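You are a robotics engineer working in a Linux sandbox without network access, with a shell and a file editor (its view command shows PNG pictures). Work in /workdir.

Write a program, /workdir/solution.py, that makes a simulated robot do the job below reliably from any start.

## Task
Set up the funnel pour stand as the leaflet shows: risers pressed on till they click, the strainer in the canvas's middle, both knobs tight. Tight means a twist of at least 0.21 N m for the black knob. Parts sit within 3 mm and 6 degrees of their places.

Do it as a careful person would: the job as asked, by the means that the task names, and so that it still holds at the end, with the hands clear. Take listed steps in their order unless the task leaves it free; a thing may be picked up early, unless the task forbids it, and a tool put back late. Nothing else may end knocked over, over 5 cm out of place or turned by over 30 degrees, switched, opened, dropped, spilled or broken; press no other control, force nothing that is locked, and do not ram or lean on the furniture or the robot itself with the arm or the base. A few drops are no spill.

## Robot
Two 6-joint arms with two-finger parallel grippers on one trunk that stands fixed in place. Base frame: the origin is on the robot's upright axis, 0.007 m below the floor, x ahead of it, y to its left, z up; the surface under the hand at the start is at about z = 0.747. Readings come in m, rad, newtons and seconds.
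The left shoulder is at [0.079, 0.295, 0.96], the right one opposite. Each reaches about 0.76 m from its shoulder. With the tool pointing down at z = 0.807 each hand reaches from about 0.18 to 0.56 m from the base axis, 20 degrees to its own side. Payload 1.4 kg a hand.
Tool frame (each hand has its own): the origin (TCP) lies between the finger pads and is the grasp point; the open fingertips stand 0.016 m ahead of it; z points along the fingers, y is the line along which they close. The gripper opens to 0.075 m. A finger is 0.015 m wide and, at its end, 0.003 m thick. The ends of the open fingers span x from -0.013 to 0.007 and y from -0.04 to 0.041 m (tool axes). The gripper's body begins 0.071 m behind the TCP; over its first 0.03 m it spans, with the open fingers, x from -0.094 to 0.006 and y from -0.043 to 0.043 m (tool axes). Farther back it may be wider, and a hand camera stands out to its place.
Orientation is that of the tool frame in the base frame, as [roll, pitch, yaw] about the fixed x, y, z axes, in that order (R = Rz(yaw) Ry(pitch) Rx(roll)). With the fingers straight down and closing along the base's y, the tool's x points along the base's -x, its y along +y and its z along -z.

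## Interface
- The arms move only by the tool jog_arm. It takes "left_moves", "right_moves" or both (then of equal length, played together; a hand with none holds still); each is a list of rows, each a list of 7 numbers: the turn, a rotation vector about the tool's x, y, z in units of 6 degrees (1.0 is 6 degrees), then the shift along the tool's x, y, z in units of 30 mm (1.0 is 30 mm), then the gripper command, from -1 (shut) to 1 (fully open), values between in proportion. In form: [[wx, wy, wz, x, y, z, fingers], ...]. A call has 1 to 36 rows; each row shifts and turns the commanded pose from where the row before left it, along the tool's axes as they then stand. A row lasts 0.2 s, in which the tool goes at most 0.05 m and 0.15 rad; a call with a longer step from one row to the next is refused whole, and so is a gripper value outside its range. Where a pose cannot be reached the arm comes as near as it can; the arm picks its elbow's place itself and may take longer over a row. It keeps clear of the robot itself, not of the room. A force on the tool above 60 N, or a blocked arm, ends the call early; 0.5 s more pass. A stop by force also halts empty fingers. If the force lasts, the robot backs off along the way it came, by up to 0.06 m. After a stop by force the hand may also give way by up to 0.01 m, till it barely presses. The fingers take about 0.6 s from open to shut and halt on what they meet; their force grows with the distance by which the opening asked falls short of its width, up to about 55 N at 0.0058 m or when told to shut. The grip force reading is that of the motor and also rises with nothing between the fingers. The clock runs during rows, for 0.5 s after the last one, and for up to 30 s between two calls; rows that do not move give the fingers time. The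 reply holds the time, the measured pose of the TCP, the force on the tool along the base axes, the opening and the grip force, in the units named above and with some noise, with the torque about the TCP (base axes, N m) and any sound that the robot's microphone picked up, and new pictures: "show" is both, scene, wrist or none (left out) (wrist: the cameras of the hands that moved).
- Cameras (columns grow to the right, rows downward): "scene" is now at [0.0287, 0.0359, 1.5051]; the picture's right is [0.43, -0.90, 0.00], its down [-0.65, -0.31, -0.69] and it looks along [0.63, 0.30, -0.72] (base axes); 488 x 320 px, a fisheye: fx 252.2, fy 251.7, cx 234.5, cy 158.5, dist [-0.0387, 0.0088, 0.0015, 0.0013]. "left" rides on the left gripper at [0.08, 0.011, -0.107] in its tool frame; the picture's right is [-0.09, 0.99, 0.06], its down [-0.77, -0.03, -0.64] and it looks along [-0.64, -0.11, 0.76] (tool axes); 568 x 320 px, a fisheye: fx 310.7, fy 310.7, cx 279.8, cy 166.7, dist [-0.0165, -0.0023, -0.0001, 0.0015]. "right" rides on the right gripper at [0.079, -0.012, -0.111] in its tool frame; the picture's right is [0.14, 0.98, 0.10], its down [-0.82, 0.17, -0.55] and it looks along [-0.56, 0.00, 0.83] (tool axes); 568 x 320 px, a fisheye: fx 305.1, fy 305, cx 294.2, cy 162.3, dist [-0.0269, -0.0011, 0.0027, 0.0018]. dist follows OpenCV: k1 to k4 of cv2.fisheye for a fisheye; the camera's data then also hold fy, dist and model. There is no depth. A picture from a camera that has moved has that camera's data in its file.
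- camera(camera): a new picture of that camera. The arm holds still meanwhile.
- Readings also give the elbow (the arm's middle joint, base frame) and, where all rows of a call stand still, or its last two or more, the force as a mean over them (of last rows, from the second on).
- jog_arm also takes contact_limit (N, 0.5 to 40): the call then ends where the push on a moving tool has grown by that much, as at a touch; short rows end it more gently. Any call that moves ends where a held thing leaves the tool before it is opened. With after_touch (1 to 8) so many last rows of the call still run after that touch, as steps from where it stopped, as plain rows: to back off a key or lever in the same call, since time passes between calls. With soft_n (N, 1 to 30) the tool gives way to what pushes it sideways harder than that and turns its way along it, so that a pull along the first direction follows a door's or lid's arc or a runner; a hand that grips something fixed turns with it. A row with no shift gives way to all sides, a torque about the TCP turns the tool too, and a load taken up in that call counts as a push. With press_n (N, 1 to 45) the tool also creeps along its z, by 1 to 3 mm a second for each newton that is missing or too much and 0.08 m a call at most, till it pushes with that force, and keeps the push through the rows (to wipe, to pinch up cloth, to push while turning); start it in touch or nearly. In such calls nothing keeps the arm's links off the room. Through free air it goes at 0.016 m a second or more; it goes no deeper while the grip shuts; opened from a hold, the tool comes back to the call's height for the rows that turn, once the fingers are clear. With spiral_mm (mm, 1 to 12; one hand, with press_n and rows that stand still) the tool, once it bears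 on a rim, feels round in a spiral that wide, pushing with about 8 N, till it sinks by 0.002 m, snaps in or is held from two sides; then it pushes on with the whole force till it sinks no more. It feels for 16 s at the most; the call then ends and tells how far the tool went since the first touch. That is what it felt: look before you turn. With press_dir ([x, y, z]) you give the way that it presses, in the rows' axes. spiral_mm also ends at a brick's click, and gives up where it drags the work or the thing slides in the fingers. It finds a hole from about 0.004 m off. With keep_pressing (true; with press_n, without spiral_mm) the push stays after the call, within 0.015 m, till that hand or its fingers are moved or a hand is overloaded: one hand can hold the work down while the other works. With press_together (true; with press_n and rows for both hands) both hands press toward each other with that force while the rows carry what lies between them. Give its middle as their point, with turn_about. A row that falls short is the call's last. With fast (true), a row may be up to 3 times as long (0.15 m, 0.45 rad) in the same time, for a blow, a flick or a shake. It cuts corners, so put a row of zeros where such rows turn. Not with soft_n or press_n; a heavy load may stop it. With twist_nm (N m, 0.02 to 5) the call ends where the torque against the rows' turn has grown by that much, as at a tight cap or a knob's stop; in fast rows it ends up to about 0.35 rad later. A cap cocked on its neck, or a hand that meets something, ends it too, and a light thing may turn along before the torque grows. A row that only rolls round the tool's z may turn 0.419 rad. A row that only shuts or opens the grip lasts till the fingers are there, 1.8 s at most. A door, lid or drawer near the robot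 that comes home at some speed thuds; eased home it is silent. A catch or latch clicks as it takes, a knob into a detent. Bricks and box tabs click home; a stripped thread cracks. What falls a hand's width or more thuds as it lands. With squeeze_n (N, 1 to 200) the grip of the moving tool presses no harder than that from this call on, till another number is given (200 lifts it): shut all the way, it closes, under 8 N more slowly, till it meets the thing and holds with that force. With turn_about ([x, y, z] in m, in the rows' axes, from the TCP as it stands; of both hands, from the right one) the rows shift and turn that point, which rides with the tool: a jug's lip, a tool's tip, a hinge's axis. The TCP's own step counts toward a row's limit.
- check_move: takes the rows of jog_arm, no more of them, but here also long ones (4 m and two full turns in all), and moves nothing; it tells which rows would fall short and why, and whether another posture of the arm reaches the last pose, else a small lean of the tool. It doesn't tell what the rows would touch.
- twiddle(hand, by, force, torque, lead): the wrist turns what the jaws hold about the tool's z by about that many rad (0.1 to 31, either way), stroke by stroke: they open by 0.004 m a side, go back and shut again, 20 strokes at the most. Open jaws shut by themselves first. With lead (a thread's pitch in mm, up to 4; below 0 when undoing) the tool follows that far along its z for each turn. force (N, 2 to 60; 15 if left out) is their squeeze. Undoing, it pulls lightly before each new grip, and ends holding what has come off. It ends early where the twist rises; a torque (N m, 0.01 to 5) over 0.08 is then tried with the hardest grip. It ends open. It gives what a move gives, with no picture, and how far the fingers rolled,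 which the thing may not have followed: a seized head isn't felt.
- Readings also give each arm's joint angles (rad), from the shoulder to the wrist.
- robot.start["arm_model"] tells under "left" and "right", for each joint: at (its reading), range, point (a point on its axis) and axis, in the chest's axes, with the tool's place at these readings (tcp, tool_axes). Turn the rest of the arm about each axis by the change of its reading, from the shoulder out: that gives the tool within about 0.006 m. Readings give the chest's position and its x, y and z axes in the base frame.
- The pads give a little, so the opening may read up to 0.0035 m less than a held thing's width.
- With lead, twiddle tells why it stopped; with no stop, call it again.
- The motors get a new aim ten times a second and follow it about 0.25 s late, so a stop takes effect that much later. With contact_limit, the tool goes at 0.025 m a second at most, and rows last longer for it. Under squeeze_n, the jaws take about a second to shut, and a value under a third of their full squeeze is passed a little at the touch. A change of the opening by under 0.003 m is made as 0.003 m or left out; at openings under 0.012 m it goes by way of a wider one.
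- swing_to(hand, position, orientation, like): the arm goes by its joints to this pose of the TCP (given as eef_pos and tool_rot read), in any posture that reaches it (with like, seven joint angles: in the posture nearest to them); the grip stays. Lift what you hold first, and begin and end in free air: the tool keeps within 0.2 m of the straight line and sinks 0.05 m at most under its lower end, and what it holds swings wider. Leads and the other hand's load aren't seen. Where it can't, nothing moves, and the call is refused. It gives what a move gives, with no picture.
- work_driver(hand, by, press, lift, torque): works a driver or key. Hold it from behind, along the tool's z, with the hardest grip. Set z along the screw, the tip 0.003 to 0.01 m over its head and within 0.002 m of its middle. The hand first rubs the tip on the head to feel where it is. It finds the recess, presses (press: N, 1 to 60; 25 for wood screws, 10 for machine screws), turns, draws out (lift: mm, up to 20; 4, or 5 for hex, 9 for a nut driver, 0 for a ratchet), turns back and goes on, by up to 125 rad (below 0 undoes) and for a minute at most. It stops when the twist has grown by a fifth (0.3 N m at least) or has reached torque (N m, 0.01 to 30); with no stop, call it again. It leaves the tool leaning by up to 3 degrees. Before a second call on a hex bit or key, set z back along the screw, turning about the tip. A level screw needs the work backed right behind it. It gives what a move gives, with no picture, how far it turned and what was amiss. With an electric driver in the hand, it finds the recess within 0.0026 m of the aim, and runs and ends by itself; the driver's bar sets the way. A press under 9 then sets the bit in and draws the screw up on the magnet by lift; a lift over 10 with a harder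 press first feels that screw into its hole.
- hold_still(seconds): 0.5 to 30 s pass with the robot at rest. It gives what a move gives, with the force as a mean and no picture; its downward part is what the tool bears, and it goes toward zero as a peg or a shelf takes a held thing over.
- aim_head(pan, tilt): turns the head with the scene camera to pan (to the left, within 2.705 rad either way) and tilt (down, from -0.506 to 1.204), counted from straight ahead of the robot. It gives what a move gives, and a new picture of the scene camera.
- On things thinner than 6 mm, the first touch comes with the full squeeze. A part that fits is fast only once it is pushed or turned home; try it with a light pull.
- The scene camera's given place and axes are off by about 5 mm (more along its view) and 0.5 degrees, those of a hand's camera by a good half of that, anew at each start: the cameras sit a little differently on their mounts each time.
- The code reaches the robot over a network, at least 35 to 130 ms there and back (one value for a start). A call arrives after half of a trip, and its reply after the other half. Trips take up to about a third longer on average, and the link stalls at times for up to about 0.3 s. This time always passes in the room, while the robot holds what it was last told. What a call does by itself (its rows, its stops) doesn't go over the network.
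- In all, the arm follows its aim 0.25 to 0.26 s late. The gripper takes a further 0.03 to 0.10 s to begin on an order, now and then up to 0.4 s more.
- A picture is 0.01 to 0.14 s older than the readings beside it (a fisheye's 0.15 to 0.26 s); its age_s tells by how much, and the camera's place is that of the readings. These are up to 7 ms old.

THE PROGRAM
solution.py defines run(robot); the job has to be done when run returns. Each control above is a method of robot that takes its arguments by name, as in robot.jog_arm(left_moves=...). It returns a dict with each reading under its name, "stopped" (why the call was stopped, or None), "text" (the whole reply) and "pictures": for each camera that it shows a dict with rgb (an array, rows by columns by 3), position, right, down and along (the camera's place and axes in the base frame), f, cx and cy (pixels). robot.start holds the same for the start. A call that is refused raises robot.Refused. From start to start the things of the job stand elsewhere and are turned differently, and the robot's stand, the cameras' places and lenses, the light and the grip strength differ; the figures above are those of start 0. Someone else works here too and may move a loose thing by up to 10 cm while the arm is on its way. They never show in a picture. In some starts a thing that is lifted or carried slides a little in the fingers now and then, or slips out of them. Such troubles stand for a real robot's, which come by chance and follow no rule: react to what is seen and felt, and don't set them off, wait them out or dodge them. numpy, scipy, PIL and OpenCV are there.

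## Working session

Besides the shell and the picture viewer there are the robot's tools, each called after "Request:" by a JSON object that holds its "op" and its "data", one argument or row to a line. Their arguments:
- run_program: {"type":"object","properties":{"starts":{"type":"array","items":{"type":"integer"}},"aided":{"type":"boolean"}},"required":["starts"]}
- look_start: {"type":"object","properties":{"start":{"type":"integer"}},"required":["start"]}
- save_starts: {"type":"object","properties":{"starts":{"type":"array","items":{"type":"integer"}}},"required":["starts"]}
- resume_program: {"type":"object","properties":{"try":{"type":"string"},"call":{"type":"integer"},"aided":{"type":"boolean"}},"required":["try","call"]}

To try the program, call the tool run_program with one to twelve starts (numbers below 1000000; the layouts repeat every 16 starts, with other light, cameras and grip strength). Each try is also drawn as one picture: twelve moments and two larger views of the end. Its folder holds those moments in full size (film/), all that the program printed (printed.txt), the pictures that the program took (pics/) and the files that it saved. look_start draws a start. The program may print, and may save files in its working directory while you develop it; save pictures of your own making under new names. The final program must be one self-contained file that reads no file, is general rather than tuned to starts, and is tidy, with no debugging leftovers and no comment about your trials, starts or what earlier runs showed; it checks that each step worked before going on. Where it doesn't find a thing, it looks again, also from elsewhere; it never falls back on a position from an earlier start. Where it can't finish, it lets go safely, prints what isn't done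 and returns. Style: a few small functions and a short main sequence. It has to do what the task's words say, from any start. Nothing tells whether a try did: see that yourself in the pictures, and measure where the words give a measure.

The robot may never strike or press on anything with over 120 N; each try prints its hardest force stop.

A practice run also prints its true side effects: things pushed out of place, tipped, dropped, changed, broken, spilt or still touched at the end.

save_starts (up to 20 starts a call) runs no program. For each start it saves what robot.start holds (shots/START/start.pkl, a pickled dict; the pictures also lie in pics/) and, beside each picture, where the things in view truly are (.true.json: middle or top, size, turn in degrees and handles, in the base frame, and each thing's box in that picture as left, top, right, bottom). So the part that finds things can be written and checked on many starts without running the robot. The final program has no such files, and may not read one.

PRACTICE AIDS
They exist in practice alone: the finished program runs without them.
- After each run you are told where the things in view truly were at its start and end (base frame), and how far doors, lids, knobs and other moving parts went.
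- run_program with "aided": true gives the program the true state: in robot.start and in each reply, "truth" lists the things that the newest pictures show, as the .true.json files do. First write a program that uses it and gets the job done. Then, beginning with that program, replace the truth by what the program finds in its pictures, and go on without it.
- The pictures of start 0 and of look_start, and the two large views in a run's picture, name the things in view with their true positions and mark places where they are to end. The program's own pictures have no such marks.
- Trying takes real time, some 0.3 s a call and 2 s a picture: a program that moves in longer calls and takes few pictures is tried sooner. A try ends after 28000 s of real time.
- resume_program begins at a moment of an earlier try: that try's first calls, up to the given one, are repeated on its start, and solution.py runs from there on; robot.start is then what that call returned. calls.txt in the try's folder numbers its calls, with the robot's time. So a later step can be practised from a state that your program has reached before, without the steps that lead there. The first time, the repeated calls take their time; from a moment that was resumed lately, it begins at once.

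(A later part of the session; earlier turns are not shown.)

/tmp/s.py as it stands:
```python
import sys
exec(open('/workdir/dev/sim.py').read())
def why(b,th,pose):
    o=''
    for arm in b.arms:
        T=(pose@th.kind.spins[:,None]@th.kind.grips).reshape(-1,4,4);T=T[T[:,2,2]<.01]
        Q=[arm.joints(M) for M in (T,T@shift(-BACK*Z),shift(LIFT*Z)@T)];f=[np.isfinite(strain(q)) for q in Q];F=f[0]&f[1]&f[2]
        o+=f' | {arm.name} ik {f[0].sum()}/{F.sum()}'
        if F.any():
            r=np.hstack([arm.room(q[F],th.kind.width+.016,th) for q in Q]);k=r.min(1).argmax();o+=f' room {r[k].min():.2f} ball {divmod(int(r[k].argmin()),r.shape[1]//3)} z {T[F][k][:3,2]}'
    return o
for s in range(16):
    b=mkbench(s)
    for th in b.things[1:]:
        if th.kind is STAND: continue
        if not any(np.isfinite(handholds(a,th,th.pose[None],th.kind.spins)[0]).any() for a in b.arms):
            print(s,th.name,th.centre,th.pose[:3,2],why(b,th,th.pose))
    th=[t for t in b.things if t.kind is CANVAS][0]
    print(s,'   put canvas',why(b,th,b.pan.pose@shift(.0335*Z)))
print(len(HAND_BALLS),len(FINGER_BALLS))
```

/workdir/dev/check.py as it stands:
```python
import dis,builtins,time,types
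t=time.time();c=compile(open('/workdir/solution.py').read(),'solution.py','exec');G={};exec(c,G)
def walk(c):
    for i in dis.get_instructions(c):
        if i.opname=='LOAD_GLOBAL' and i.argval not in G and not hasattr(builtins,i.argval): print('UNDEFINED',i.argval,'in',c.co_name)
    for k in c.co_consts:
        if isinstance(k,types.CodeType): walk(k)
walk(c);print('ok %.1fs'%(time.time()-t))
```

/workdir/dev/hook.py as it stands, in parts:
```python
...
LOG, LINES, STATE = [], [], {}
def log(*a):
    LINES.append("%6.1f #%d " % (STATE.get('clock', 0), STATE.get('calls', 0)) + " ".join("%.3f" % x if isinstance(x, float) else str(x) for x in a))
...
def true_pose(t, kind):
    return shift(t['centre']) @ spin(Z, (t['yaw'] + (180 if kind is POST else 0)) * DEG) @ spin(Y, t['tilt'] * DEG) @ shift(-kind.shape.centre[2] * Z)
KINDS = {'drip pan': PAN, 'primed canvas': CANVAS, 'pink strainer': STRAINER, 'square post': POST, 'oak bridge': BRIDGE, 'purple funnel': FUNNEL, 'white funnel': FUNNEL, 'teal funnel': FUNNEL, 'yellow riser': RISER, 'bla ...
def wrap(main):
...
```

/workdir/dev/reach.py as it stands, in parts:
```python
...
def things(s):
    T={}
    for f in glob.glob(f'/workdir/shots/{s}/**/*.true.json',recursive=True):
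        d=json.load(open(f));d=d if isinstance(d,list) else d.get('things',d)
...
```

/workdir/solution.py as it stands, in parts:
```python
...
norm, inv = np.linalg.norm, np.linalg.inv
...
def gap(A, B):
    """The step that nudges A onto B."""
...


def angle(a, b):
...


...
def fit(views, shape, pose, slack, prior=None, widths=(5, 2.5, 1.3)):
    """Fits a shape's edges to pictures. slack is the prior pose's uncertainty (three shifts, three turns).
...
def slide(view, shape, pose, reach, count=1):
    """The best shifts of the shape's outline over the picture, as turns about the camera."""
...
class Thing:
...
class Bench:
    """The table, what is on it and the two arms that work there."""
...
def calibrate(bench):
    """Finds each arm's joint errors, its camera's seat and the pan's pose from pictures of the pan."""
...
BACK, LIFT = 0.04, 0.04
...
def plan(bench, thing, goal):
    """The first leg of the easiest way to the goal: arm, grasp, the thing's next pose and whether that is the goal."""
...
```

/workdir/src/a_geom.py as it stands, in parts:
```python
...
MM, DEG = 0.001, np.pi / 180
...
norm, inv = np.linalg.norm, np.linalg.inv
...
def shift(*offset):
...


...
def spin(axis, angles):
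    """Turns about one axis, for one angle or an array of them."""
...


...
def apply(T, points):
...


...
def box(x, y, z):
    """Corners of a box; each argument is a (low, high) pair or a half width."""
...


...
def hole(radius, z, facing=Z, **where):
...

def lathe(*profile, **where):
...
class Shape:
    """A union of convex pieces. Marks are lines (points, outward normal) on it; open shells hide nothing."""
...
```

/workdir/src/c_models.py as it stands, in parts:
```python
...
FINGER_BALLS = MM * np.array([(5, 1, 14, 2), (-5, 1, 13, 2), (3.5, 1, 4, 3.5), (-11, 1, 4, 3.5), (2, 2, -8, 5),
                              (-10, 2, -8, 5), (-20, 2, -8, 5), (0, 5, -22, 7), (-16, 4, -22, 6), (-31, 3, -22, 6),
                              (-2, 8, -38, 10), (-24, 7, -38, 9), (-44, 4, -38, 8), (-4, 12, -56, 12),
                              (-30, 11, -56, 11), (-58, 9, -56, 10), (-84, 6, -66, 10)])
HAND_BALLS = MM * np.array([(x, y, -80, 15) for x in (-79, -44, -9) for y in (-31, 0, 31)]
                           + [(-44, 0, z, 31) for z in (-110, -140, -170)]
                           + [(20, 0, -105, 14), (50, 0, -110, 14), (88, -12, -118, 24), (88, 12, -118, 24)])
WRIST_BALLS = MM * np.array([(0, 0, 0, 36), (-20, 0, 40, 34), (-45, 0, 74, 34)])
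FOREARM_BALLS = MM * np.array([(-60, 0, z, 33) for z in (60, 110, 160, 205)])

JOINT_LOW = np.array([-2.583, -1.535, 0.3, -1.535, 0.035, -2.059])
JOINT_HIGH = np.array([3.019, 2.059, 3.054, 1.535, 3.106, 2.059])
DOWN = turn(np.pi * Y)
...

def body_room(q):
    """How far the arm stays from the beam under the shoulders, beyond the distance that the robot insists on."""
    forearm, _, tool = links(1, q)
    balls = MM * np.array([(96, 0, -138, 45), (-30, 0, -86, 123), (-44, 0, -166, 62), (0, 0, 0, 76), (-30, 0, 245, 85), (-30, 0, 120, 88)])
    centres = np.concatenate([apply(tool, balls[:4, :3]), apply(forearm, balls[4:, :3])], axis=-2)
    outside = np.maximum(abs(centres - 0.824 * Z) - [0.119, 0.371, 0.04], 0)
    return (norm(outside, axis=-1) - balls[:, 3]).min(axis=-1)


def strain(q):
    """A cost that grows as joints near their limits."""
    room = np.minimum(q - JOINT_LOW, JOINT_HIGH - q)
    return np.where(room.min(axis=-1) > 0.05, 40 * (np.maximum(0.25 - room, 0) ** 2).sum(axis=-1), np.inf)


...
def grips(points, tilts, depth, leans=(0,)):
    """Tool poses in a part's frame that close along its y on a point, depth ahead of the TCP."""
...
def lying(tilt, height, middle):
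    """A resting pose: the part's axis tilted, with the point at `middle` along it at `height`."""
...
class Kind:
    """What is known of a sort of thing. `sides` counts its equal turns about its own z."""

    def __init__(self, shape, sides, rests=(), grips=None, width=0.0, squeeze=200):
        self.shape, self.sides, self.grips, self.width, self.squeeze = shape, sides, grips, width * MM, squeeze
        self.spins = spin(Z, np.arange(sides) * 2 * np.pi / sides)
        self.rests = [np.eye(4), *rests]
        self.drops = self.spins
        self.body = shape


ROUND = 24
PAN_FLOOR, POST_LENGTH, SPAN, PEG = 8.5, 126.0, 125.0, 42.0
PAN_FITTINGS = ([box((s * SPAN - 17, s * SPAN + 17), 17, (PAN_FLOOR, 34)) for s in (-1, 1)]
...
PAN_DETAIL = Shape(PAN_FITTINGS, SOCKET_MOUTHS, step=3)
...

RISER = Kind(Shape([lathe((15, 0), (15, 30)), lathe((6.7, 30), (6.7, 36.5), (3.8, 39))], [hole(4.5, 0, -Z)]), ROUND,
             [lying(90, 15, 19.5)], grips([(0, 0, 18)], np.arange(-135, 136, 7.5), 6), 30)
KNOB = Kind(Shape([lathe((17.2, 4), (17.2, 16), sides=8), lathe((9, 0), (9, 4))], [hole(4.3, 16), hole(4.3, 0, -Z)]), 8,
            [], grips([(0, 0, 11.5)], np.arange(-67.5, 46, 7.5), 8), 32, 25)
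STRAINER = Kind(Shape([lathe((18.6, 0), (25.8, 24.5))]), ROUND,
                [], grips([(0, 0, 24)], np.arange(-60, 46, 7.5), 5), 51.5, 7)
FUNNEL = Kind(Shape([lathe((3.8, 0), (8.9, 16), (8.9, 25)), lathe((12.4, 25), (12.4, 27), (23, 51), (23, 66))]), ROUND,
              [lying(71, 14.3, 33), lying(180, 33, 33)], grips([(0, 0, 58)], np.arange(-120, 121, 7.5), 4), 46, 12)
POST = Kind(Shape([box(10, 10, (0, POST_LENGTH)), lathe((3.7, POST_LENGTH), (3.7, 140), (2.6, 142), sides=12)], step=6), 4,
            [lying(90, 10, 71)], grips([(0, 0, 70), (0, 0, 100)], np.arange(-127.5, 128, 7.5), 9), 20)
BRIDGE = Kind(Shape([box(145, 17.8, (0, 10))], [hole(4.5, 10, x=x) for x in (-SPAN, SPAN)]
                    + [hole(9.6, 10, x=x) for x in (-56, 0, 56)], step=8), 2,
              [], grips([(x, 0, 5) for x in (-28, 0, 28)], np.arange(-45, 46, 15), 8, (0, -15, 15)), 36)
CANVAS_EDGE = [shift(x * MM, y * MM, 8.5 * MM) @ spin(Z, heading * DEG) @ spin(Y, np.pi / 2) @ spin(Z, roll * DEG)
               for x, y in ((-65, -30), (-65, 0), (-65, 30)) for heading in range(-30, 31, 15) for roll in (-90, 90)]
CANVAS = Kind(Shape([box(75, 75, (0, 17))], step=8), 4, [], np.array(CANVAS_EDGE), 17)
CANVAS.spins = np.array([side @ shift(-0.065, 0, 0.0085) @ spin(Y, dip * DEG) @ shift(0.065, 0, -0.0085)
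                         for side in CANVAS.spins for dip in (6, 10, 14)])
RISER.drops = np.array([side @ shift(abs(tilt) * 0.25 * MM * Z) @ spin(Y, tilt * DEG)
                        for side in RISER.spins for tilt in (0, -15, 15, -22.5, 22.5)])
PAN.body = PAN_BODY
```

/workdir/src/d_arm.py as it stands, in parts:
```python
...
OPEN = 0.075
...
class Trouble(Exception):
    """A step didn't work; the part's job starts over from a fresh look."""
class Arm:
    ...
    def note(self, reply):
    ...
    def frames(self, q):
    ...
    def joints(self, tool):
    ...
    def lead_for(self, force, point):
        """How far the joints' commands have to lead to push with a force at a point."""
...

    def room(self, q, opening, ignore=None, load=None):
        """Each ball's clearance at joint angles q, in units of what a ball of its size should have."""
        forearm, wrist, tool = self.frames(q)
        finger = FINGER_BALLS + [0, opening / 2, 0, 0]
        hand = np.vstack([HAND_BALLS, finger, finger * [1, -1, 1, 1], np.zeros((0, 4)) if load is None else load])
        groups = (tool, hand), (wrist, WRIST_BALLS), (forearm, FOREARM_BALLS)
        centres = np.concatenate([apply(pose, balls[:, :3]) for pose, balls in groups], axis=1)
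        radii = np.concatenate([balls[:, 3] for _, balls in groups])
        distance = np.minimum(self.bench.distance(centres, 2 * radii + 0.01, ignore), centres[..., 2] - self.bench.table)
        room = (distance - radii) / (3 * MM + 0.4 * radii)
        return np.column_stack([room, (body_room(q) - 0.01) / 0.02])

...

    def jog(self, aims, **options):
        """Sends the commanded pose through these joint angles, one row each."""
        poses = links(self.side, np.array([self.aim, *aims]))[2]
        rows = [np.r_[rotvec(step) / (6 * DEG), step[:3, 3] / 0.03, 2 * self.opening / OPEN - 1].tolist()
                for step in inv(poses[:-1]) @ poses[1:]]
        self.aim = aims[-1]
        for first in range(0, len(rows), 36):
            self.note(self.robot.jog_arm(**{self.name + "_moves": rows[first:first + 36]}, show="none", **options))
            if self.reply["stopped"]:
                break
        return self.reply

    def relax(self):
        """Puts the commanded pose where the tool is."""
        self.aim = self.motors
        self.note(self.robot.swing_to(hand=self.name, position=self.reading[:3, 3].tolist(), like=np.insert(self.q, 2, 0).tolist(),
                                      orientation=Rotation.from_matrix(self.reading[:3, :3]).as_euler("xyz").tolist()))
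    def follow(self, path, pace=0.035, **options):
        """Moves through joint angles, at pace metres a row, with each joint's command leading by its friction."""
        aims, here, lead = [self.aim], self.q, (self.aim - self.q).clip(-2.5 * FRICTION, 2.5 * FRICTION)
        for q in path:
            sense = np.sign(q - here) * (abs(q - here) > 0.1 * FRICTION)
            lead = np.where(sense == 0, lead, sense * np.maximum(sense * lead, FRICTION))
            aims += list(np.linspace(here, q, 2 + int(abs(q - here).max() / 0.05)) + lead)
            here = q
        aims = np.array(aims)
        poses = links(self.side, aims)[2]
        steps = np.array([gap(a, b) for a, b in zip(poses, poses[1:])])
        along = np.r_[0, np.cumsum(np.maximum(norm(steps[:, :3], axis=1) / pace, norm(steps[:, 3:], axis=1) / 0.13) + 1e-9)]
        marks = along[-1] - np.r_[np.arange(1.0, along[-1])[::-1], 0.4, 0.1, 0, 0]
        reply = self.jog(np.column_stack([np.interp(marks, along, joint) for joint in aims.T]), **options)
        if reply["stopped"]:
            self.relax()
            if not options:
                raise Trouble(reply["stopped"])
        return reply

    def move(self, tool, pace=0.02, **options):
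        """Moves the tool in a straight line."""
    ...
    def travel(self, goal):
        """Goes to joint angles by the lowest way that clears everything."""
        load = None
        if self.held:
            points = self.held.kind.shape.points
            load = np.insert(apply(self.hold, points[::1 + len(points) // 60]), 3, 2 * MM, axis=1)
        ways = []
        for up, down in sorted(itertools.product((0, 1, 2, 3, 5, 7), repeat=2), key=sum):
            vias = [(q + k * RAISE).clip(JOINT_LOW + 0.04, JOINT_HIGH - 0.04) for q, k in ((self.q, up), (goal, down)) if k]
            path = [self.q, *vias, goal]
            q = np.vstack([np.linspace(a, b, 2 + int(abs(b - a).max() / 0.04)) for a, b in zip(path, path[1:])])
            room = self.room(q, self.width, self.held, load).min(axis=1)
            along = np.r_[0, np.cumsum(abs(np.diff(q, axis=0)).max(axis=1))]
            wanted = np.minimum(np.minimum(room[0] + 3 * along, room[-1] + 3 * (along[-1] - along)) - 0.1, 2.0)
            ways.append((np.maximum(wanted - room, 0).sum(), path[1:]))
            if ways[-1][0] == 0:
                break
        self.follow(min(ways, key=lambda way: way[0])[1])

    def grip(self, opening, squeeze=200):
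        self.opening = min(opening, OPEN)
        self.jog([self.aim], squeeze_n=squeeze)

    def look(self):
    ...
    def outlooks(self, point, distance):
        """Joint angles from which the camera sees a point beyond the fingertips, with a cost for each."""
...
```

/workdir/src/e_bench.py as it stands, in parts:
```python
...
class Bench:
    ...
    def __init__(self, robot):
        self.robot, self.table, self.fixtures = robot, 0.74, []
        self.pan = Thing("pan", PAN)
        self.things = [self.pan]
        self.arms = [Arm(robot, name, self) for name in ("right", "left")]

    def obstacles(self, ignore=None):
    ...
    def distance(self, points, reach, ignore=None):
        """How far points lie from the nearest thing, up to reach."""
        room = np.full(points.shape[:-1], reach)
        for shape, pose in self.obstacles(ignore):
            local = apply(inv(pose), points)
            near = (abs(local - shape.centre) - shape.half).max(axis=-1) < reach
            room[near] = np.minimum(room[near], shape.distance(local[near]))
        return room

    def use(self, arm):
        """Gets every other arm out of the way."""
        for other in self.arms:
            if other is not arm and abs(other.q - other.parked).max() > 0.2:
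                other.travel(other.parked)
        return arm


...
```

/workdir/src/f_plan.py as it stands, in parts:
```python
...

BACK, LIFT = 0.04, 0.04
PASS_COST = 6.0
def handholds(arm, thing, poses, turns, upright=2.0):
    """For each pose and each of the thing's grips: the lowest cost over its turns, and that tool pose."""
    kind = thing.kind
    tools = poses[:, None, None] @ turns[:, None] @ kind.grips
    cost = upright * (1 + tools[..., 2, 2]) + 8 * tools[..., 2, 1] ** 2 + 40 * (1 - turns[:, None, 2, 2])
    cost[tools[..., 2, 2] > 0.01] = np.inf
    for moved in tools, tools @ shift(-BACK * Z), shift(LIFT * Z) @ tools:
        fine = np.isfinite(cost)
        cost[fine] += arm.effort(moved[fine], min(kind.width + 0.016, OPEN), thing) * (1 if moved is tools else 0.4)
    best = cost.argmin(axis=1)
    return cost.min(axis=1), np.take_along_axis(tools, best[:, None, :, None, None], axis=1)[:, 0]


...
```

```bash
cd /workdir && python3 - <<'E'
import re
p='src/c_models.py';s=open(p).read()
s=s.replace("(88, -12, -118, 24), (88, 12, -118, 24)","(84, -12, -118, 16), (84, 12, -118, 16)")
s=s[:s.index('def body_room')]+s[s.index('def strain'):]
s=s.replace('''
JOINT_LOW =''','''TRUNK = Shape([box(172, 430, (700, 856))] + [lathe((85, 850), (85, 990), x=60, y=y, sides=12) for y in (-300, 300)], step=1000)

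JOINT_LOW =''')
s=s.replace('''    def __init__(self, shape, sides, rests=(), grips=None, width=0.0, squeeze=200):
        self.shape, self.sides, self.grips, self.width, self.squeeze = shape, sides, grips, width * MM, squeeze
''','''    def __init__(self, shape, sides, rests=(), grips=None, squeeze=200):
        self.shape, self.sides, self.grips, self.squeeze = shape, sides, grips, squeeze
''')
s=s.replace('''        self.body = shape
''','''        self.body = shape

    def width(self, grips):
        return np.ptp(apply(inv(grips), self.shape.corners)[..., 1], axis=-1)
''')
a=s.index('RISER = Kind');b=s.index('RISER.drops')
s=s[:a]+'''RISER = Kind(Shape([lathe((15, 0), (15, 30)), lathe((6.7, 30), (6.7, 36.5), (3.8, 39))], [hole(4.5, 0, -Z)]), ROUND,
             [lying(90, 15, 19.5)], np.concatenate([grips([(0, 0, 18)], np.arange(-97.5, 98, 7.5), 7),
                                                   shift(19.5 * MM * Z) @ spin(X, [-np.pi / 2, np.pi / 2]) @ shift(-8 * MM * Z)]))
KNOB = Kind(Shape([lathe((17.2, 4), (17.2, 16), sides=8), lathe((9, 0), (9, 4))], [hole(4.3, 16), hole(4.3, 0, -Z)]), 8,
            [], grips([(0, 0, 11.5)], np.arange(-67.5, 46, 7.5), 8), 25)
STRAINER = Kind(Shape([lathe((18.6, 0), (25.8, 24.5))]), ROUND,
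                [], grips([(0, 0, 24)], np.arange(-60, 46, 7.5), 5), 7)
FUNNEL = Kind(Shape([lathe((3.8, 0), (8.9, 16), (8.9, 25)), lathe((12.4, 25), (12.4, 27), (23, 51), (23, 66))]), ROUND,
              [lying(71, 14.3, 33), lying(180, 33, 33)], grips([(0, 0, 58)], np.arange(-120, 121, 7.5), 4), 12)
POST = Kind(Shape([box(10, 10, (0, POST_LENGTH)), lathe((3.7, POST_LENGTH), (3.7, 140), (2.6, 142), sides=12)], step=6), 4,
            [lying(90, 10, 71)], grips([(0, 0, 70), (0, 0, 100)], np.arange(-127.5, 128, 7.5), 9))
BRIDGE = Kind(Shape([box(145, 17.8, (0, 10))], [hole(4.5, 10, x=x) for x in (-SPAN, SPAN)]
                    + [hole(9.6, 10, x=x) for x in (-56, 0, 56)], step=8), 2,
              [], grips([(x, 0, 5) for x in (-28, 0, 28)], np.arange(-45, 46, 15), 8, (0, -15, 15)))
CANVAS_EDGE = [shift(x * MM, y * MM, 8.5 * MM) @ spin(Z, heading * DEG) @ spin(Y, np.pi / 2) @ spin(Z, roll * DEG)
               for x, y in ((-65, -12), (-65, 0), (-65, 12)) for heading in range(-30, 31, 15) for roll in (-90, 90)]
CANVAS = Kind(Shape([box(75, 75, (0, 17))], step=8), 4, [], np.array(CANVAS_EDGE))
CANVAS.spins = np.array([side @ shift(-0.065, 0, 0.0085) @ spin(Y, dip * DEG) @ shift(0.065, 0, -0.0085)
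                         for side in CANVAS.spins for dip in (10, 15, 20, 25)])
CANVAS.drops = CANVAS.spins
'''+s[b:]
open(p,'w').write(s)
p='src/d_arm.py';s=open(p).read()
a=s.index('    def room(self');b=s.index('    def jog(')
s=s[:a]+'''    def room(self, q, opening, ignore=None, load=np.zeros((0, 4))):
        """Each ball's clearance at joint angles q, in units of what a ball of its size should have."""
        forearm, wrist, tool = self.frames(q)
        half = np.multiply.outer(opening, shift(Y / 2) - np.eye(4))
        groups = ((tool, HAND_BALLS), (tool + tool @ half, FINGER_BALLS), (tool - tool @ half, FINGER_BALLS * [1, -1, 1, 1]),
                  (wrist, WRIST_BALLS), (forearm, FOREARM_BALLS), (tool, load))
        centres = np.concatenate([apply(pose, balls[:, :3]) for pose, balls in groups], axis=1)
        radii = np.concatenate([balls[:, 3] for _, balls in groups])
        distance = np.minimum(self.bench.distance(centres, 2 * radii + 0.01, ignore), centres[..., 2] - self.bench.table)
        return (distance - radii) / (3 * MM + 0.4 * radii)

    def effort(self, tools, opening, ignore=None):
        """A cost for each tool pose; infinite where it is out of reach or in something's way."""
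        q = self.joints(tools)
        cost = strain(q)
        fine = np.isfinite(cost)
        if fine.any():
            room = self.room(q[fine], np.broadcast_to(opening, cost.shape)[fine], ignore)
            cost[fine] += np.where(room.min(axis=1) > 0.05, (np.maximum(1 - room, 0) ** 2).sum(axis=1), np.inf)
        return cost

'''+s[b:]
open(p,'w').write(s)
p='src/e_bench.py';s=open(p).read()
s=s.replace("robot, 0.74, []","robot, 0.74, [(TRUNK, np.eye(4))]")
a=s.index('        room = np.full');b=s.index('    def use(')
s=s[:a]+'''        room = np.full(points.shape[:-1], reach)
        x, y, z = np.ascontiguousarray(np.moveaxis(points, -1, 0))
        for shape, pose in self.obstacles(ignore):
            centre, half = apply(pose, shape.centre), abs(pose[:3, :3]) @ shape.half
            near = (abs(x - centre[0]) - half[0] < room) & (abs(y - centre[1]) - half[1] < room) & (z - centre[2] - half[2] < room)
            room[near] = np.minimum(room[near], shape.distance(apply(inv(pose), points[near])))
        return room

'''+s[b:]
open(p,'w').write(s)
p='src/f_plan.py';s=open(p).read()
s=s.replace('''    cost[tools[..., 2, 2] > 0.01] = np.inf
''','''    cost[(tools[..., 2, 2] > 0.01) | (tools[..., 2, :] @ [-0.04, 0, -0.08, 1] < arm.bench.table + 0.03)] = np.inf
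    opening = np.broadcast_to(np.minimum(kind.width(kind.grips) + SPARE, OPEN), cost.shape)
''').replace("min(kind.width + 0.016, OPEN)","opening[fine]").replace("BACK, LIFT = 0.04, 0.04","BACK, LIFT, SPARE = 0.04, 0.04, 0.016")
open(p,'w').write(s)
s=open('dev/sim.py').read().replace('33.5','38.5').replace('50.5','55.5');open('dev/sim.py','w').write(s)
s=open('/tmp/s.py').read().replace('th.kind.width+.016','th.kind.width(th.kind.grips[0])+.016').replace('.0335','.0385').replace("    print(s,'   put canvas',why(b,th,b.pan.pose@shift(.0385*Z)))\n","");open('dev/why.py','w').write(s)
E
export OMP_NUM_THREADS=1; python3 dev/why.py; (python3 dev/sim.py 0 1 2 3 4 5 6 7 > /tmp/a.txt 2>&1 &  python3 dev/sim.py 8 9 10 11 12 13 14 15 > /tmp/b.txt 2>&1; wait); cat /tmp/a.txt /tmp/b.txt
```

```text
2 square post [0.54 0.31 0.76] [-0.16 -0.99  0.  ]  | right ik 0/0 | left ik 59/52 room -2.28 ball (2, 33) z [ 0.14  0.86 -0.5 ]
3 square post [0.33 0.34 0.75] [ 0.05 -1.    0.  ]  | right ik 58/58 room -2.23 ball (2, 33) z [-0.04  0.79 -0.61] | left ik 63/57 room -2.38 ball (2, 16) z [-0.01  0.26 -0.97]
6 square post [0.33 0.46 0.75] [ 0.28 -0.96  0.  ]  | right ik 0/0 | left ik 59/54 room -0.78 ball (0, 43) z [ 0.07 -0.25 -0.97]
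7 black knob [ 0.76 -0.43  0.75] [0. 0. 1.]  | right ik 2/2 room -1.52 ball (0, 14) z [ 0.84 -0.19 -0.5 ] | left ik 0/0
10 black knob [ 0.78 -0.25  0.75] [0. 0. 1.]  | right ik 2/2 room -1.52 ball (0, 14) z [ 0.86 -0.09 -0.5 ] | left ik 0/0
12 yellow riser [ 0.64 -0.52  0.76] [ 0.54 -0.84 -0.02]  | right ik 12/10 room -1.17 ball (0, 14) z [ 0.72  0.48 -0.5 ] | left ik 0/0
16 17
0: ri:L8L0/0 ri:L8L0/0 ri:R10L0/0 ri:R10L0/0 ca:L24/65 st:R1/45 po:L2/68 po:L2/68 br:L0/15 kn:L0/8 kn:L1/23 fu:L2/53 fu:L0/23 fu:L1/37 13s
1: ri:R14L7L0/0 ri:R8R0/0 ri:R8R0/0 ri:R10R0/0 ca:L23/69 st:R0/0 po:L2/75 po:L2/68 br:L0/15 kn:R1/38 kn:R0/8 fu:R0/23 fu:R0/23 fu:R0/15 16s
2: ri:R14L4/15 ri:R8L1/8 ri:R21R13/38 ri:R20L13/38 ca:L22/73 st:R1/38 po:L2/68 po:L3/83 br:L2/33 kn:R2/38 kn:L1/30 fu:R1/45 fu:R2/53 fu:L1/45 11s
3: ri:R14R8L0/0 ri:R8R0/0 ri:R14R7R0/0 ri:R8R0/0 ca:R25/69 st:R0/8 po:L2/68 po:L2/68 br:L0/0 kn:L1/30 kn:R0/15 fu:R1/30 fu:L1/37 fu:R0/15 21s
4: ri:R8R0/0 ri:R8L0/0 ri:R17R10R3/15 ri:R16L8/30 ca:L21/70 st:R0/23 po:L2/68 po:L2/68 br:R1/30 kn:R0/15 kn:R2/45 fu:R0/23 fu:R1/30 fu:R1/45 14s
5: ri:R7L0/0 ri:R11L0/0 ri:R16R7R0/0 ri:R8R0/0 ca:R24/69 st:R0/8 po:L8L2/68 po:L2/75 br:L0/15 kn:L0/8 kn:R0/23 fu:R1/30 fu:L1/30 fu:R0/23 20s
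6: ri:R13R7L0/0 ri:R8L0/0 ri:R9L0/0 ri:R14R7L0/0 ca:L24/65 st:L0/0 po:L2/68 po:L2/68 br:L0/0 kn:L1/30 kn:R3/53 fu:L0/23 fu:L0/15 fu:L0/15 22s
7: ri:R17R8/30 ri:R17R8/30 ri:R14R7R0/0 ri:R8R0/0 ca:L22/75 st:R0/23 po:R10R2/68 po:L2/68 br:L1/45 kn:FAIL[inf inf][0.94 0.27] kn:R1/23 fu:R1/38 fu:R2/60 fu:R1/30 14s
8: ri:R13R5/23 ri:R12R2/15 ri:R13R7R0/0 ri:R13R7R0/0 ca:L22/71 st:R0/8 po:R3/45 po:L2/68 br:R1/45 kn:R2/38 kn:R2/30 fu:R1/30 fu:R0/23 fu:R0/23 14s
9: ri:R18R12L5/23 ri:R27R20R13/38 ri:R12L0/0 ri:R13R2/15 ca:L22/75 st:R1/30 po:L2/68 po:L2/68 br:L1/30 kn:R3/53 kn:R2/30 fu:R1/45 fu:R1/45 fu:R1/45 21s
10: ri:R19R12L5/23 ri:R22R13/38 ri:R9L0/0 ri:R11R2/8 ca:R21/71 st:R1/38 po:L2/68 po:L2/68 br:L1/45 kn:R7L1/23 kn:FAIL[inf inf][0.78 1.29] fu:R1/45 fu:R1/45 fu:R1/45 16s
11: ri:R13R7L0/0 ri:R13R7L0/0 ri:R7L0/0 ri:R8R0/0 ca:L24/69 st:R1/30 po:L2/68 po:L2/68 br:L0/0 kn:L0/0 kn:R0/8 fu:R1/38 fu:R0/23 fu:R0/23 15s
12: ri:R17R8/30 ri:R12R5/23 ri:R11R0/0 ri:FAIL[inf inf][0.   8.49] ca:L22/71 st:R1/45 po:L2/83 po:L2/68 br:R1/45 kn:R2/45 kn:R1/23 fu:R1/38 fu:R1/30 fu:R1/30 8s
13: ri:R8R0/0 ri:R7R0/0 ri:R10R0/0 ri:R8L0/0 ca:R24/66 st:R0/8 po:L2/68 po:L2/53 br:L0/15 kn:R0/8 kn:L0/15 fu:R0/15 fu:R0/23 fu:R1/30 12s
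14: ri:R9R0/0 ri:R7L0/0 ri:R13R7R0/0 ri:R9L0/0 ca:R23/70 st:R0/8 po:L2/68 po:L2/68 br:L0/15 kn:R0/15 kn:R2/45 fu:R1/30 fu:R0/23 fu:L1/30 21s
15: ri:R8L0/0 ri:R8L0/0 ri:R13R7L0/0 ri:R8R0/0 ca:R22/70 st:R1/38 po:L2/68 po:L2/68 br:L0/15 kn:L2/38 kn:R0/15 fu:R1/45 fu:R1/30 fu:R0/23 15s
```

```bash
cd /workdir && sed -i 's/np.arange(-97.5, 98, 7.5), 7)/np.arange(-135, 136, 7.5), 7)/' src/c_models.py && python3 - <<'E'
p='/workdir/src/d_arm.py';s=open(p).read()
s=s.replace('''        if reply["stopped"]:
            self.relax()
            if not options:
                raise Trouble(reply["stopped"])
        return reply
''','''        return reply
''')
s=s.replace('''            if self.reply["stopped"]:
                break
        return self.reply
''','''            if self.reply["stopped"]:
                why = self.reply["stopped"]
                self.relax()
                raise Trouble(why)
        if "out of reach" in self.reply["text"]:
            self.relax()
        return self.reply
''')
s=s.replace('''        load = None
        if self.held:''','''        load = np.zeros((0, 4))
        if self.held:''')
s=s.replace('''    def grip(self''','''    def touch(self, tool, below):
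        """Lowers the tool toward a pose, and so far below it, till it bears on something. Returns its height over the pose."""
        heights = [np.inf, np.inf, self.tool[2, 3] - tool[2, 3]]
        while heights[-1] > -below and heights[-3] - heights[-1] > 1.2 * MM:
            self.move(shift((heights[-1] - 3 * MM) * Z) @ tool)
            heights.append(self.tool[2, 3] - tool[2, 3])
            log("touch", gap(tool, self.tool) * 1000, (self.aim - self.q) * 1000)
        return heights[-1]

    def push(self, forces, point):
        """Pushes with these forces at a point, one after the other."""
        self.jog([self.q + self.lead_for(force, point) for force in forces])

    def grip(self''')
open(p,'w').write(s)
E
cat > src/g_hands.py <<'E'


# ---------------------------------------------------------------- taking, carrying and letting go

RESTING = [0.01, 0.01, 0.004, 0.012, 0.012, 0.2]
STANDING = [0.01, 0.01, 0.01, 0.02, 0.02, 0.03]


def refit(bench, view, thing, shape, slack, reach):
    """Updates a thing's pose from a picture, searching reach pixels around; returns the fit's score."""
    hand = view.blockers
    view.blockers = hand + [(t.kind.body, t.pose) for t in bench.things if t is not thing and t.pose is not None]
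    starts = [np.eye(4)] + slide(view, shape, thing.pose, reach, 2)
    pose, score, _ = max((fit([view], shape, move @ thing.pose, slack, thing.pose) for move in starts), key=lambda found: found[1])
    log("refit", thing.name, score, gap(thing.pose, pose) * 1000)
    view.blockers, thing.pose = hand, pose
    return score


def pick(arm, thing, grasp):
    kind, hold = thing.kind, inv(grasp) @ thing.pose
    width = kind.width(inv(hold))
    arm.opening = OPEN
    arm.bench.use(arm).travel(arm.joints(grasp @ shift(-BACK * Z)))
    arm.opening = min(width + SPARE, OPEN)
    for reach, steps in (40, (0.032, 0.024)), (10, (0.012, 0.004, 0)):
        if refit(arm.bench, arm.look(), thing, kind.shape, RESTING, reach) < 0.3:
            raise Trouble("the %s isn't where it was seen" % thing.name)
        for back in steps:
            arm.move(thing.pose @ inv(hold) @ shift(-back * Z))
    log("at grasp", gap(thing.pose @ inv(hold), arm.tool) * 1000)
    arm.grip(0, kind.squeeze)
    log("gripped", width, arm.width)
    if abs(arm.width - width) > 6 * MM:
        raise Trouble("the grip on the %s failed" % thing.name)
    arm.held, arm.hold = thing, hold
    arm.move(shift(LIFT * Z) @ arm.tool)


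def let_go(arm):
    """Takes the load off the arm, opens a little and draws back."""
    arm.push([0 * Z], arm.tool[:3, 3])
    arm.held.pose, arm.held = arm.tool @ arm.hold, None
    arm.grip(arm.width + SPARE)
    arm.move(arm.tool @ shift(-BACK * Z))


def set_down(arm, pose):
    arm.travel(arm.joints(shift(LIFT * Z) @ pose @ inv(arm.hold)))
    arm.look()
    arm.move(shift(0.012 * Z) @ pose @ inv(arm.hold))
    arm.touch(pose @ inv(arm.hold), 0.02)
    let_go(arm)


def line_up(arm, seat, heights):
    """Brings the held part down over its seat (a pose in the pan's frame), looking at each height."""
    pan = arm.bench.pan
    arm.travel(arm.joints(shift(LIFT * Z) @ pan.pose @ seat @ inv(arm.hold)))
    for k, height in enumerate(heights):
        refit(arm.bench, arm.look(), pan, PAN_DETAIL, STANDING, 10 if k else 30)
        tool = pan.pose @ seat @ inv(arm.hold)
        log("line", gap(pan.pose @ seat, arm.held.pose) * 1000)
        arm.move(shift((height + 3 * MM) * Z) @ tool)
        arm.move(shift(height * Z) @ tool)
    return tool
E
cat >> dev/hook.py <<'E'
def truth_bench(robot):
    bench = Bench(robot); bench.use(None); T = {}
    for pan, tilt in ((0.45, 1.0), (-0.45, 1.0)):
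        for t in robot.aim_head(pan=pan, tilt=tilt)['truth']: T[t['name'], tuple(np.round(t['centre'], 2))] = t
    for t in T.values():
        if t['name'] in KINDS and not any(norm(x.centre - t['centre']) < .01 for x in bench.things[1:]):
            th = bench.pan if t['name'] == 'drip pan' else Thing(t['name'], KINDS[t['name']])
            th.pose = true_pose(t, th.kind)
            if th is not bench.pan: bench.things.append(th)
    bench.table = bench.pan.pose[2, 3]
    H = ConvexHull([t.centre[:2] for t in bench.things]); g = np.mgrid[.2:.7:.02, -.6:.6:.02].reshape(2, -1).T
    bench.top = g[(g @ H.equations[:, :2].T + H.equations[:, 2]).max(1) < 0]
    STATE['tag'] = 'calib'; P = bench.pan.pose; calibrate(bench); STATE['off'] = bench.pan.pose @ inv(P); STATE['P'] = P
    return bench
def truly(thing):
    c = [true_pose(t, thing.kind) for t in STATE['truth'] if t['name'] == thing.name]
    return min(c, key=lambda T: norm(T[:3, 3] - thing.pose[:3, 3])) if c else None
def rel(thing):
    T = truly(thing)
    return 'unseen' if T is None else 'TRUE %s %s tilt %.0f' % (thing.name, (inv(STATE['P']) @ T)[:3, 3] * 1000, angle(T[:3, 2], Z) / DEG)
def snap(bench, tag):
    S = dict(things=[(t.name, t.pose, t.placed) for t in bench.things], table=bench.table, top=bench.top, P=STATE.get('P'), off=STATE.get('off'),
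             arms=[dict({k: getattr(a, k) for k in ('error', 'aim', 'opening', 'hold', 'mount')}, held=a.held and bench.things.index(a.held)) for a in bench.arms])
    pickle.dump(S, open('snap%d.pkl' % (STATE['calls']), 'wb')); log('SNAP', tag)
def unsnap(robot):
    S = pickle.loads(SNAP); STATE['calls'] = SNAP_CALL
    robot.start['pictures'] = {h: robot.camera(camera=h)['pictures'][h] for h in ('left', 'right')}
    bench = Bench(robot); bench.things = [Thing(n, KINDS[n]) for n, _, _ in S['things']]; bench.pan = bench.things[0]
    for t, x in zip(bench.things, S['things']): t.pose, t.placed = x[1:]
    bench.table, bench.top, STATE['P'], STATE['off'] = S['table'], S['top'], S['P'], S['off']
    for a, d in zip(bench.arms, S['arms']):
        a.__dict__.update(d); a.held = a.held and bench.things[a.held]; a.note(robot.start)
    return bench
E
cat > dev/build.sh <<'E'
#!/bin/bash
cd /workdir; cat src/[a-y]_*.py dev/hook.py dev/$1.py > solution.py
if [ -n "$2" ]; then python3 -c "print('SNAP =',repr(open('runs/$2/snap$3.pkl','rb').read()));print('SNAP_CALL = $3')" >> solution.py; else echo "SNAP = SNAP_CALL = None" >> solution.py; fi
python3 dev/check.py
E
cat > dev/e13.py <<'E'
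def locate(bench, th):
    arm, (q, c) = min(((a, a.outlooks(th.centre, 0.2 + 0.6 * th.kind.shape.radius)) for a in bench.arms), key=lambda x: x[1][1].min(initial=99))
    bench.use(arm).opening = OPEN; arm.travel(q[0]); arm.look(); log(rel(th))
    th.pose = STATE['off'] @ truly(th)
def bring(bench, th, seat):
    for k in range(5):
        STATE['tag'] = 'locate'; locate(bench, th)
        arm, grasp, pose, last = plan(bench, th, bench.pan.pose @ seat)
        STATE['tag'] = 'pick'; pick(arm, th, grasp)
        STATE['tag'] = 'put'
        if last: return arm, inv(bench.pan.pose) @ pose
        set_down(arm, pose)
def main(robot):
    bench = truth_bench(robot); snap(bench, 'calibrated')
    R = [t for t in bench.things if t.kind is RISER]
    for k, (th, (x, y)) in enumerate(zip(R, ((1, 1), (-1, 1)))):
        arm, seat = bring(bench, th, shift(x * .042, y * .042, .0085))
        snap(bench, 'holding')
        tool = line_up(arm, seat, (0.024, 0.016, 0.012))
        h = arm.touch(tool, 0.004); arm.look(); log('touched', h, rel(th))
        if k == 0:
            for F in (5, 10, 20, 30, 40):
                arm.push([-F * Z * .8, -F * Z, -F * Z], th.pose[:3, 3]); arm.look(); log('push', F, gap(tool, arm.tool) * 1000, rel(th))
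            arm.push([-30 * Z, -20 * Z, -10 * Z], th.pose[:3, 3])
        else:
            arm.note(robot.jog_arm(**{arm.name + '_moves': [[0] * 6 + [-1]] * 20}, press_n=25, spiral_mm=4, show='none'))
            arm.look(); log('spiral', gap(tool, arm.tool) * 1000, rel(th)); arm.relax()
        let_go(arm); arm.look(); log(rel(th), rel(bench.pan))
run = wrap(main)
E
dev/build.sh e13
```

```text
ok 0.6s
```

Request:
{"op": "run_program", "data": {
  "starts": [1,3,13],
  "aided": true
}}

```text
start 1: the program ran to its end; ended at 151 s after 57 calls; force stops 0; side effects: none; picture: runs/019_start1/film.png
truly, at the start (base frame, m): drip pan middle [0.449, -0.011, 0.755], turned -84.0 degrees; primed canvas middle [0.558, 0.295, 0.783], turned -59.0 degrees; pink strainer middle [0.336, -0.405, 0.75], turned -5.0 degrees; square post middle [0.231, 0.208, 0.748], turned 91.0 degrees; square post middle [0.433, 0.294, 0.748], turned 85.0 degrees; oak bridge middle [0.292, 0.024, 0.757], turned 94.0 degrees; purple funnel middle [0.457, -0.293, 0.771], turned 121.0 degrees; white funnel middle [0.362, -0.317, 0.771], turned -126.0 degrees; teal funnel middle [0.279, -0.271, 0.771], turned -99.0 degrees; yellow riser middle [0.674, -0.313, 0.753], turned 117.0 degrees; yellow riser middle [0.378, -0.241, 0.753], turned 19.0 degrees; yellow riser middle [0.615, -0.202, 0.753], turned 173.0 degrees; yellow riser middle [0.321, -0.166, 0.753], turned -106.0 degrees; black knob middle [0.279, -0.438, 0.746], turned -90.0 degrees; black knob middle [0.468, -0.424, 0.746], turned -11.0 degrees; wooden trestle middle [0.292, 0.024, 0.745], turned -86.0 degrees
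truly, at the end (base frame, m): drip pan middle [0.51, 0.022, 0.755], turned -85.0 degrees; primed canvas middle [0.558, 0.295, 0.783], turned -59.0 degrees; pink strainer middle [0.336, -0.405, 0.75], turned -5.0 degrees; square post middle [0.231, 0.208, 0.748], turned 91.0 degrees; square post middle [0.433, 0.294, 0.748], turned 85.0 degrees; oak bridge middle [0.292, 0.024, 0.757], turned 94.0 degrees; purple funnel middle [0.457, -0.293, 0.771], turned 121.0 degrees; white funnel middle [0.362, -0.317, 0.771], turned -126.0 degrees; teal funnel middle [0.279, -0.271, 0.771], turned -99.0 degrees; yellow riser middle [0.623, -0.294, 0.753], turned 120.0 degrees; yellow riser middle [0.378, -0.241, 0.753], turned 19.0 degrees; yellow riser middle [0.615, -0.202, 0.753], turned 173.0 degrees; yellow riser middle [0.321, -0.166, 0.753], turned -106.0 degrees; black knob middle [0.279, -0.438, 0.746], turned -90.0 degrees; black knob middle [0.468, -0.424, 0.746], turned -11.0 degrees; funnel stand middle [0.531, -0.293, 0.756], turned -77.0 degrees
truly, parts that move: white box lid flap turns from 90 (shut) to 0 (open) degrees: 0 at the start, 0 to 0 on the way, 0 at the end
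Traceback (most recent call last):
  File "solution.py", line 832, in run
    try: main(Spy(robot))
         ~~~~^^^^^^^^^^^^
  File "solution.py", line 887, in main
    arm, seat = bring(bench, th, shift(x * .042, y * .042, .0085))
                ~~~~~^^^^^^^^^^^^^^^^^^^^^^^^^^^^^^^^^^^^^^^^^^^^^
  File "solution.py", line 879, in bring
    STATE['tag'] = 'pick'; pick(arm, th, grasp)
                           ~~~~^^^^^^^^^^^^^^^^
  File "solution.py", line 760, in pick
    raise Trouble("the %s isn't where it was seen" % thing.name)
<run_path>.Trouble: the yellow riser isn't where it was seen

start 3: the program ran to its end; ended at 137 s after 55 calls; force stops 0; side effects: none; picture: runs/019_start3/film.png
truly, at the start (base frame, m): drip pan middle [0.42, 0.065, 0.758], turned -91.0 degrees; primed canvas middle [0.39, 0.366, 0.786], turned 74.0 degrees; pink strainer middle [0.333, -0.188, 0.753], turned 27.0 degrees; square post middle [0.276, 0.373, 0.751], turned 85.0 degrees; square post middle [0.326, 0.339, 0.751], turned 93.0 degrees; oak bridge middle [0.27, 0.049, 0.76], turned 90.0 degrees; purple funnel middle [0.353, -0.327, 0.774], turned 63.0 degrees; white funnel middle [0.393, -0.221, 0.755], turned 117.0 degrees; teal funnel middle [0.287, -0.41, 0.774], turned -154.0 degrees; yellow riser middle [0.264, -0.163, 0.756], turned 139.0 degrees; yellow riser middle [0.547, -0.182, 0.756], turned -159.0 degrees; yellow riser middle [0.264, -0.326, 0.756], turned -143.0 degrees; yellow riser middle [0.439, -0.393, 0.756], turned -80.0 degrees; black knob middle [0.238, -0.245, 0.749], turned 111.0 degrees; black knob middle [0.6, -0.343, 0.749], turned 137.0 degrees; wooden trestle middle [0.27, 0.049, 0.748], turned -90.0 degrees
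truly, at the end (base frame, m): drip pan middle [0.42, 0.065, 0.758], turned -91.0 degrees; primed canvas middle [0.39, 0.366, 0.786], turned 74.0 degrees; pink strainer middle [0.333, -0.188, 0.753], turned 27.0 degrees; square post middle [0.276, 0.373, 0.751], turned 85.0 degrees; square post middle [0.326, 0.339, 0.751], turned 93.0 degrees; oak bridge middle [0.27, 0.049, 0.76], turned 90.0 degrees; purple funnel middle [0.353, -0.327, 0.774], turned 63.0 degrees; white funnel middle [0.393, -0.221, 0.755], turned 117.0 degrees; teal funnel middle [0.287, -0.41, 0.774], turned -154.0 degrees; yellow riser middle [0.428, -0.327, 0.756], turned -24.0 degrees; yellow riser middle [0.547, -0.182, 0.756], turned -159.0 degrees; yellow riser middle [0.264, -0.326, 0.756], turned -143.0 degrees; yellow riser middle [0.439, -0.393, 0.756], turned -80.0 degrees; black knob middle [0.238, -0.245, 0.749], turned 111.0 degrees; black knob middle [0.6, -0.343, 0.749], turned 137.0 degrees; funnel stand middle [0.47, -0.226, 0.759], turned -56.0 degrees
truly, parts that move: white box lid flap turns from 90 (shut) to 0 (open) degrees: 0 at the start, 0 to 0 on the way, 0 at the end
Traceback (most recent call last):
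  File "solution.py", line 832, in run
    try: main(Spy(robot))
         ~~~~^^^^^^^^^^^^
  File "solution.py", line 887, in main
    arm, seat = bring(bench, th, shift(x * .042, y * .042, .0085))
                ~~~~~^^^^^^^^^^^^^^^^^^^^^^^^^^^^^^^^^^^^^^^^^^^^^
  File "solution.py", line 879, in bring
    STATE['tag'] = 'pick'; pick(arm, th, grasp)
                           ~~~~^^^^^^^^^^^^^^^^
  File "solution.py", line 760, in pick
    raise Trouble("the %s isn't where it was seen" % thing.name)
<run_path>.Trouble: the yellow riser isn't where it was seen

start 13: the program ran to its end; ended at 165 s after 86 calls; force stops 0; side effects: rig riser0 is still touched; picture: runs/019_start13/film.png
truly, at the start (base frame, m): drip pan middle [0.454, 0.026, 0.753], turned 90.0 degrees; primed canvas middle [0.447, 0.299, 0.781], turned 157.0 degrees; pink strainer middle [0.417, -0.364, 0.748], turned -3.0 degrees; square post middle [0.235, 0.307, 0.746], turned 90.0 degrees; square post middle [0.324, 0.354, 0.746], turned 51.0 degrees; oak bridge middle [0.282, 0.082, 0.755], turned 82.0 degrees; purple funnel middle [0.234, -0.371, 0.769], turned -70.0 degrees; white funnel middle [0.282, -0.45, 0.769], turned -6.0 degrees; teal funnel middle [0.588, -0.267, 0.769], turned 159.0 degrees; yellow riser middle [0.381, -0.259, 0.751], turned 99.0 degrees; yellow riser middle [0.231, -0.295, 0.751], turned 11.0 degrees; yellow riser middle [0.605, -0.168, 0.751], turned -114.0 degrees; yellow riser middle [0.249, -0.199, 0.751], turned 29.0 degrees; black knob middle [0.287, -0.364, 0.744], turned -8.0 degrees; black knob middle [0.296, -0.178, 0.744], turned 123.0 degrees; wooden rest middle [0.456, 0.304, 0.761], turned -106.0 degrees
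truly, at the end (base frame, m): drip pan middle [0.454, 0.026, 0.753], turned 90.0 degrees; primed canvas middle [0.447, 0.299, 0.781], turned 157.0 degrees; pink strainer middle [0.417, -0.364, 0.748], turned -3.0 degrees; square post middle [0.235, 0.307, 0.746], turned 90.0 degrees; square post middle [0.324, 0.354, 0.746], turned 51.0 degrees; oak bridge middle [0.282, 0.082, 0.755], turned 82.0 degrees; purple funnel middle [0.234, -0.371, 0.769], turned -70.0 degrees; white funnel middle [0.282, -0.45, 0.769], turned -6.0 degrees; teal funnel middle [0.588, -0.267, 0.769], turned 159.0 degrees; yellow riser middle [0.412, 0.069, 0.763], turned 55.0 degrees; yellow riser middle [0.231, -0.295, 0.751], turned 11.0 degrees; yellow riser middle [0.605, -0.168, 0.751], turned -114.0 degrees; yellow riser middle [0.249, -0.199, 0.751], turned 29.0 degrees; black knob middle [0.287, -0.364, 0.744], turned -8.0 degrees; black knob middle [0.296, -0.178, 0.744], turned 123.0 degrees; wooden trestle middle [0.296, 0.075, 0.743], turned -90.0 degrees
truly, parts that move: white box lid flap turns from 90 (shut) to 0 (open) degrees: 0 at the start, 0 to 0 on the way, 0 at the end
d_for(force, point) for force in forces])
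    ~~~~~~~~^^^^^^^^^^^^^^^^^^^^^^^^^^^^^^^^^^^^^^^^^^^^^^^^^^^^^^^^^^^^
  File "solution.py", line 497, in jog
    self.note(self.robot.jog_arm(**{self.name + "_moves": rows[first:first + 36]}, show="none", **options))
              ~~~~~~~~~~~~~~~~~~^^^^^^^^^^^^^^^^^^^^^^^^^^^^^^^^^^^^^^^^^^^^^^^^^^^^^^^^^^^^^^^^^^^^^^^^^^
  File "solution.py", line 814, in call
    r = getattr(s.r, n)(**k); s.see(r)
           ~~~~~~~~~~~~^^
Refused: row 1 steps farther than a row can; nothing moved
```

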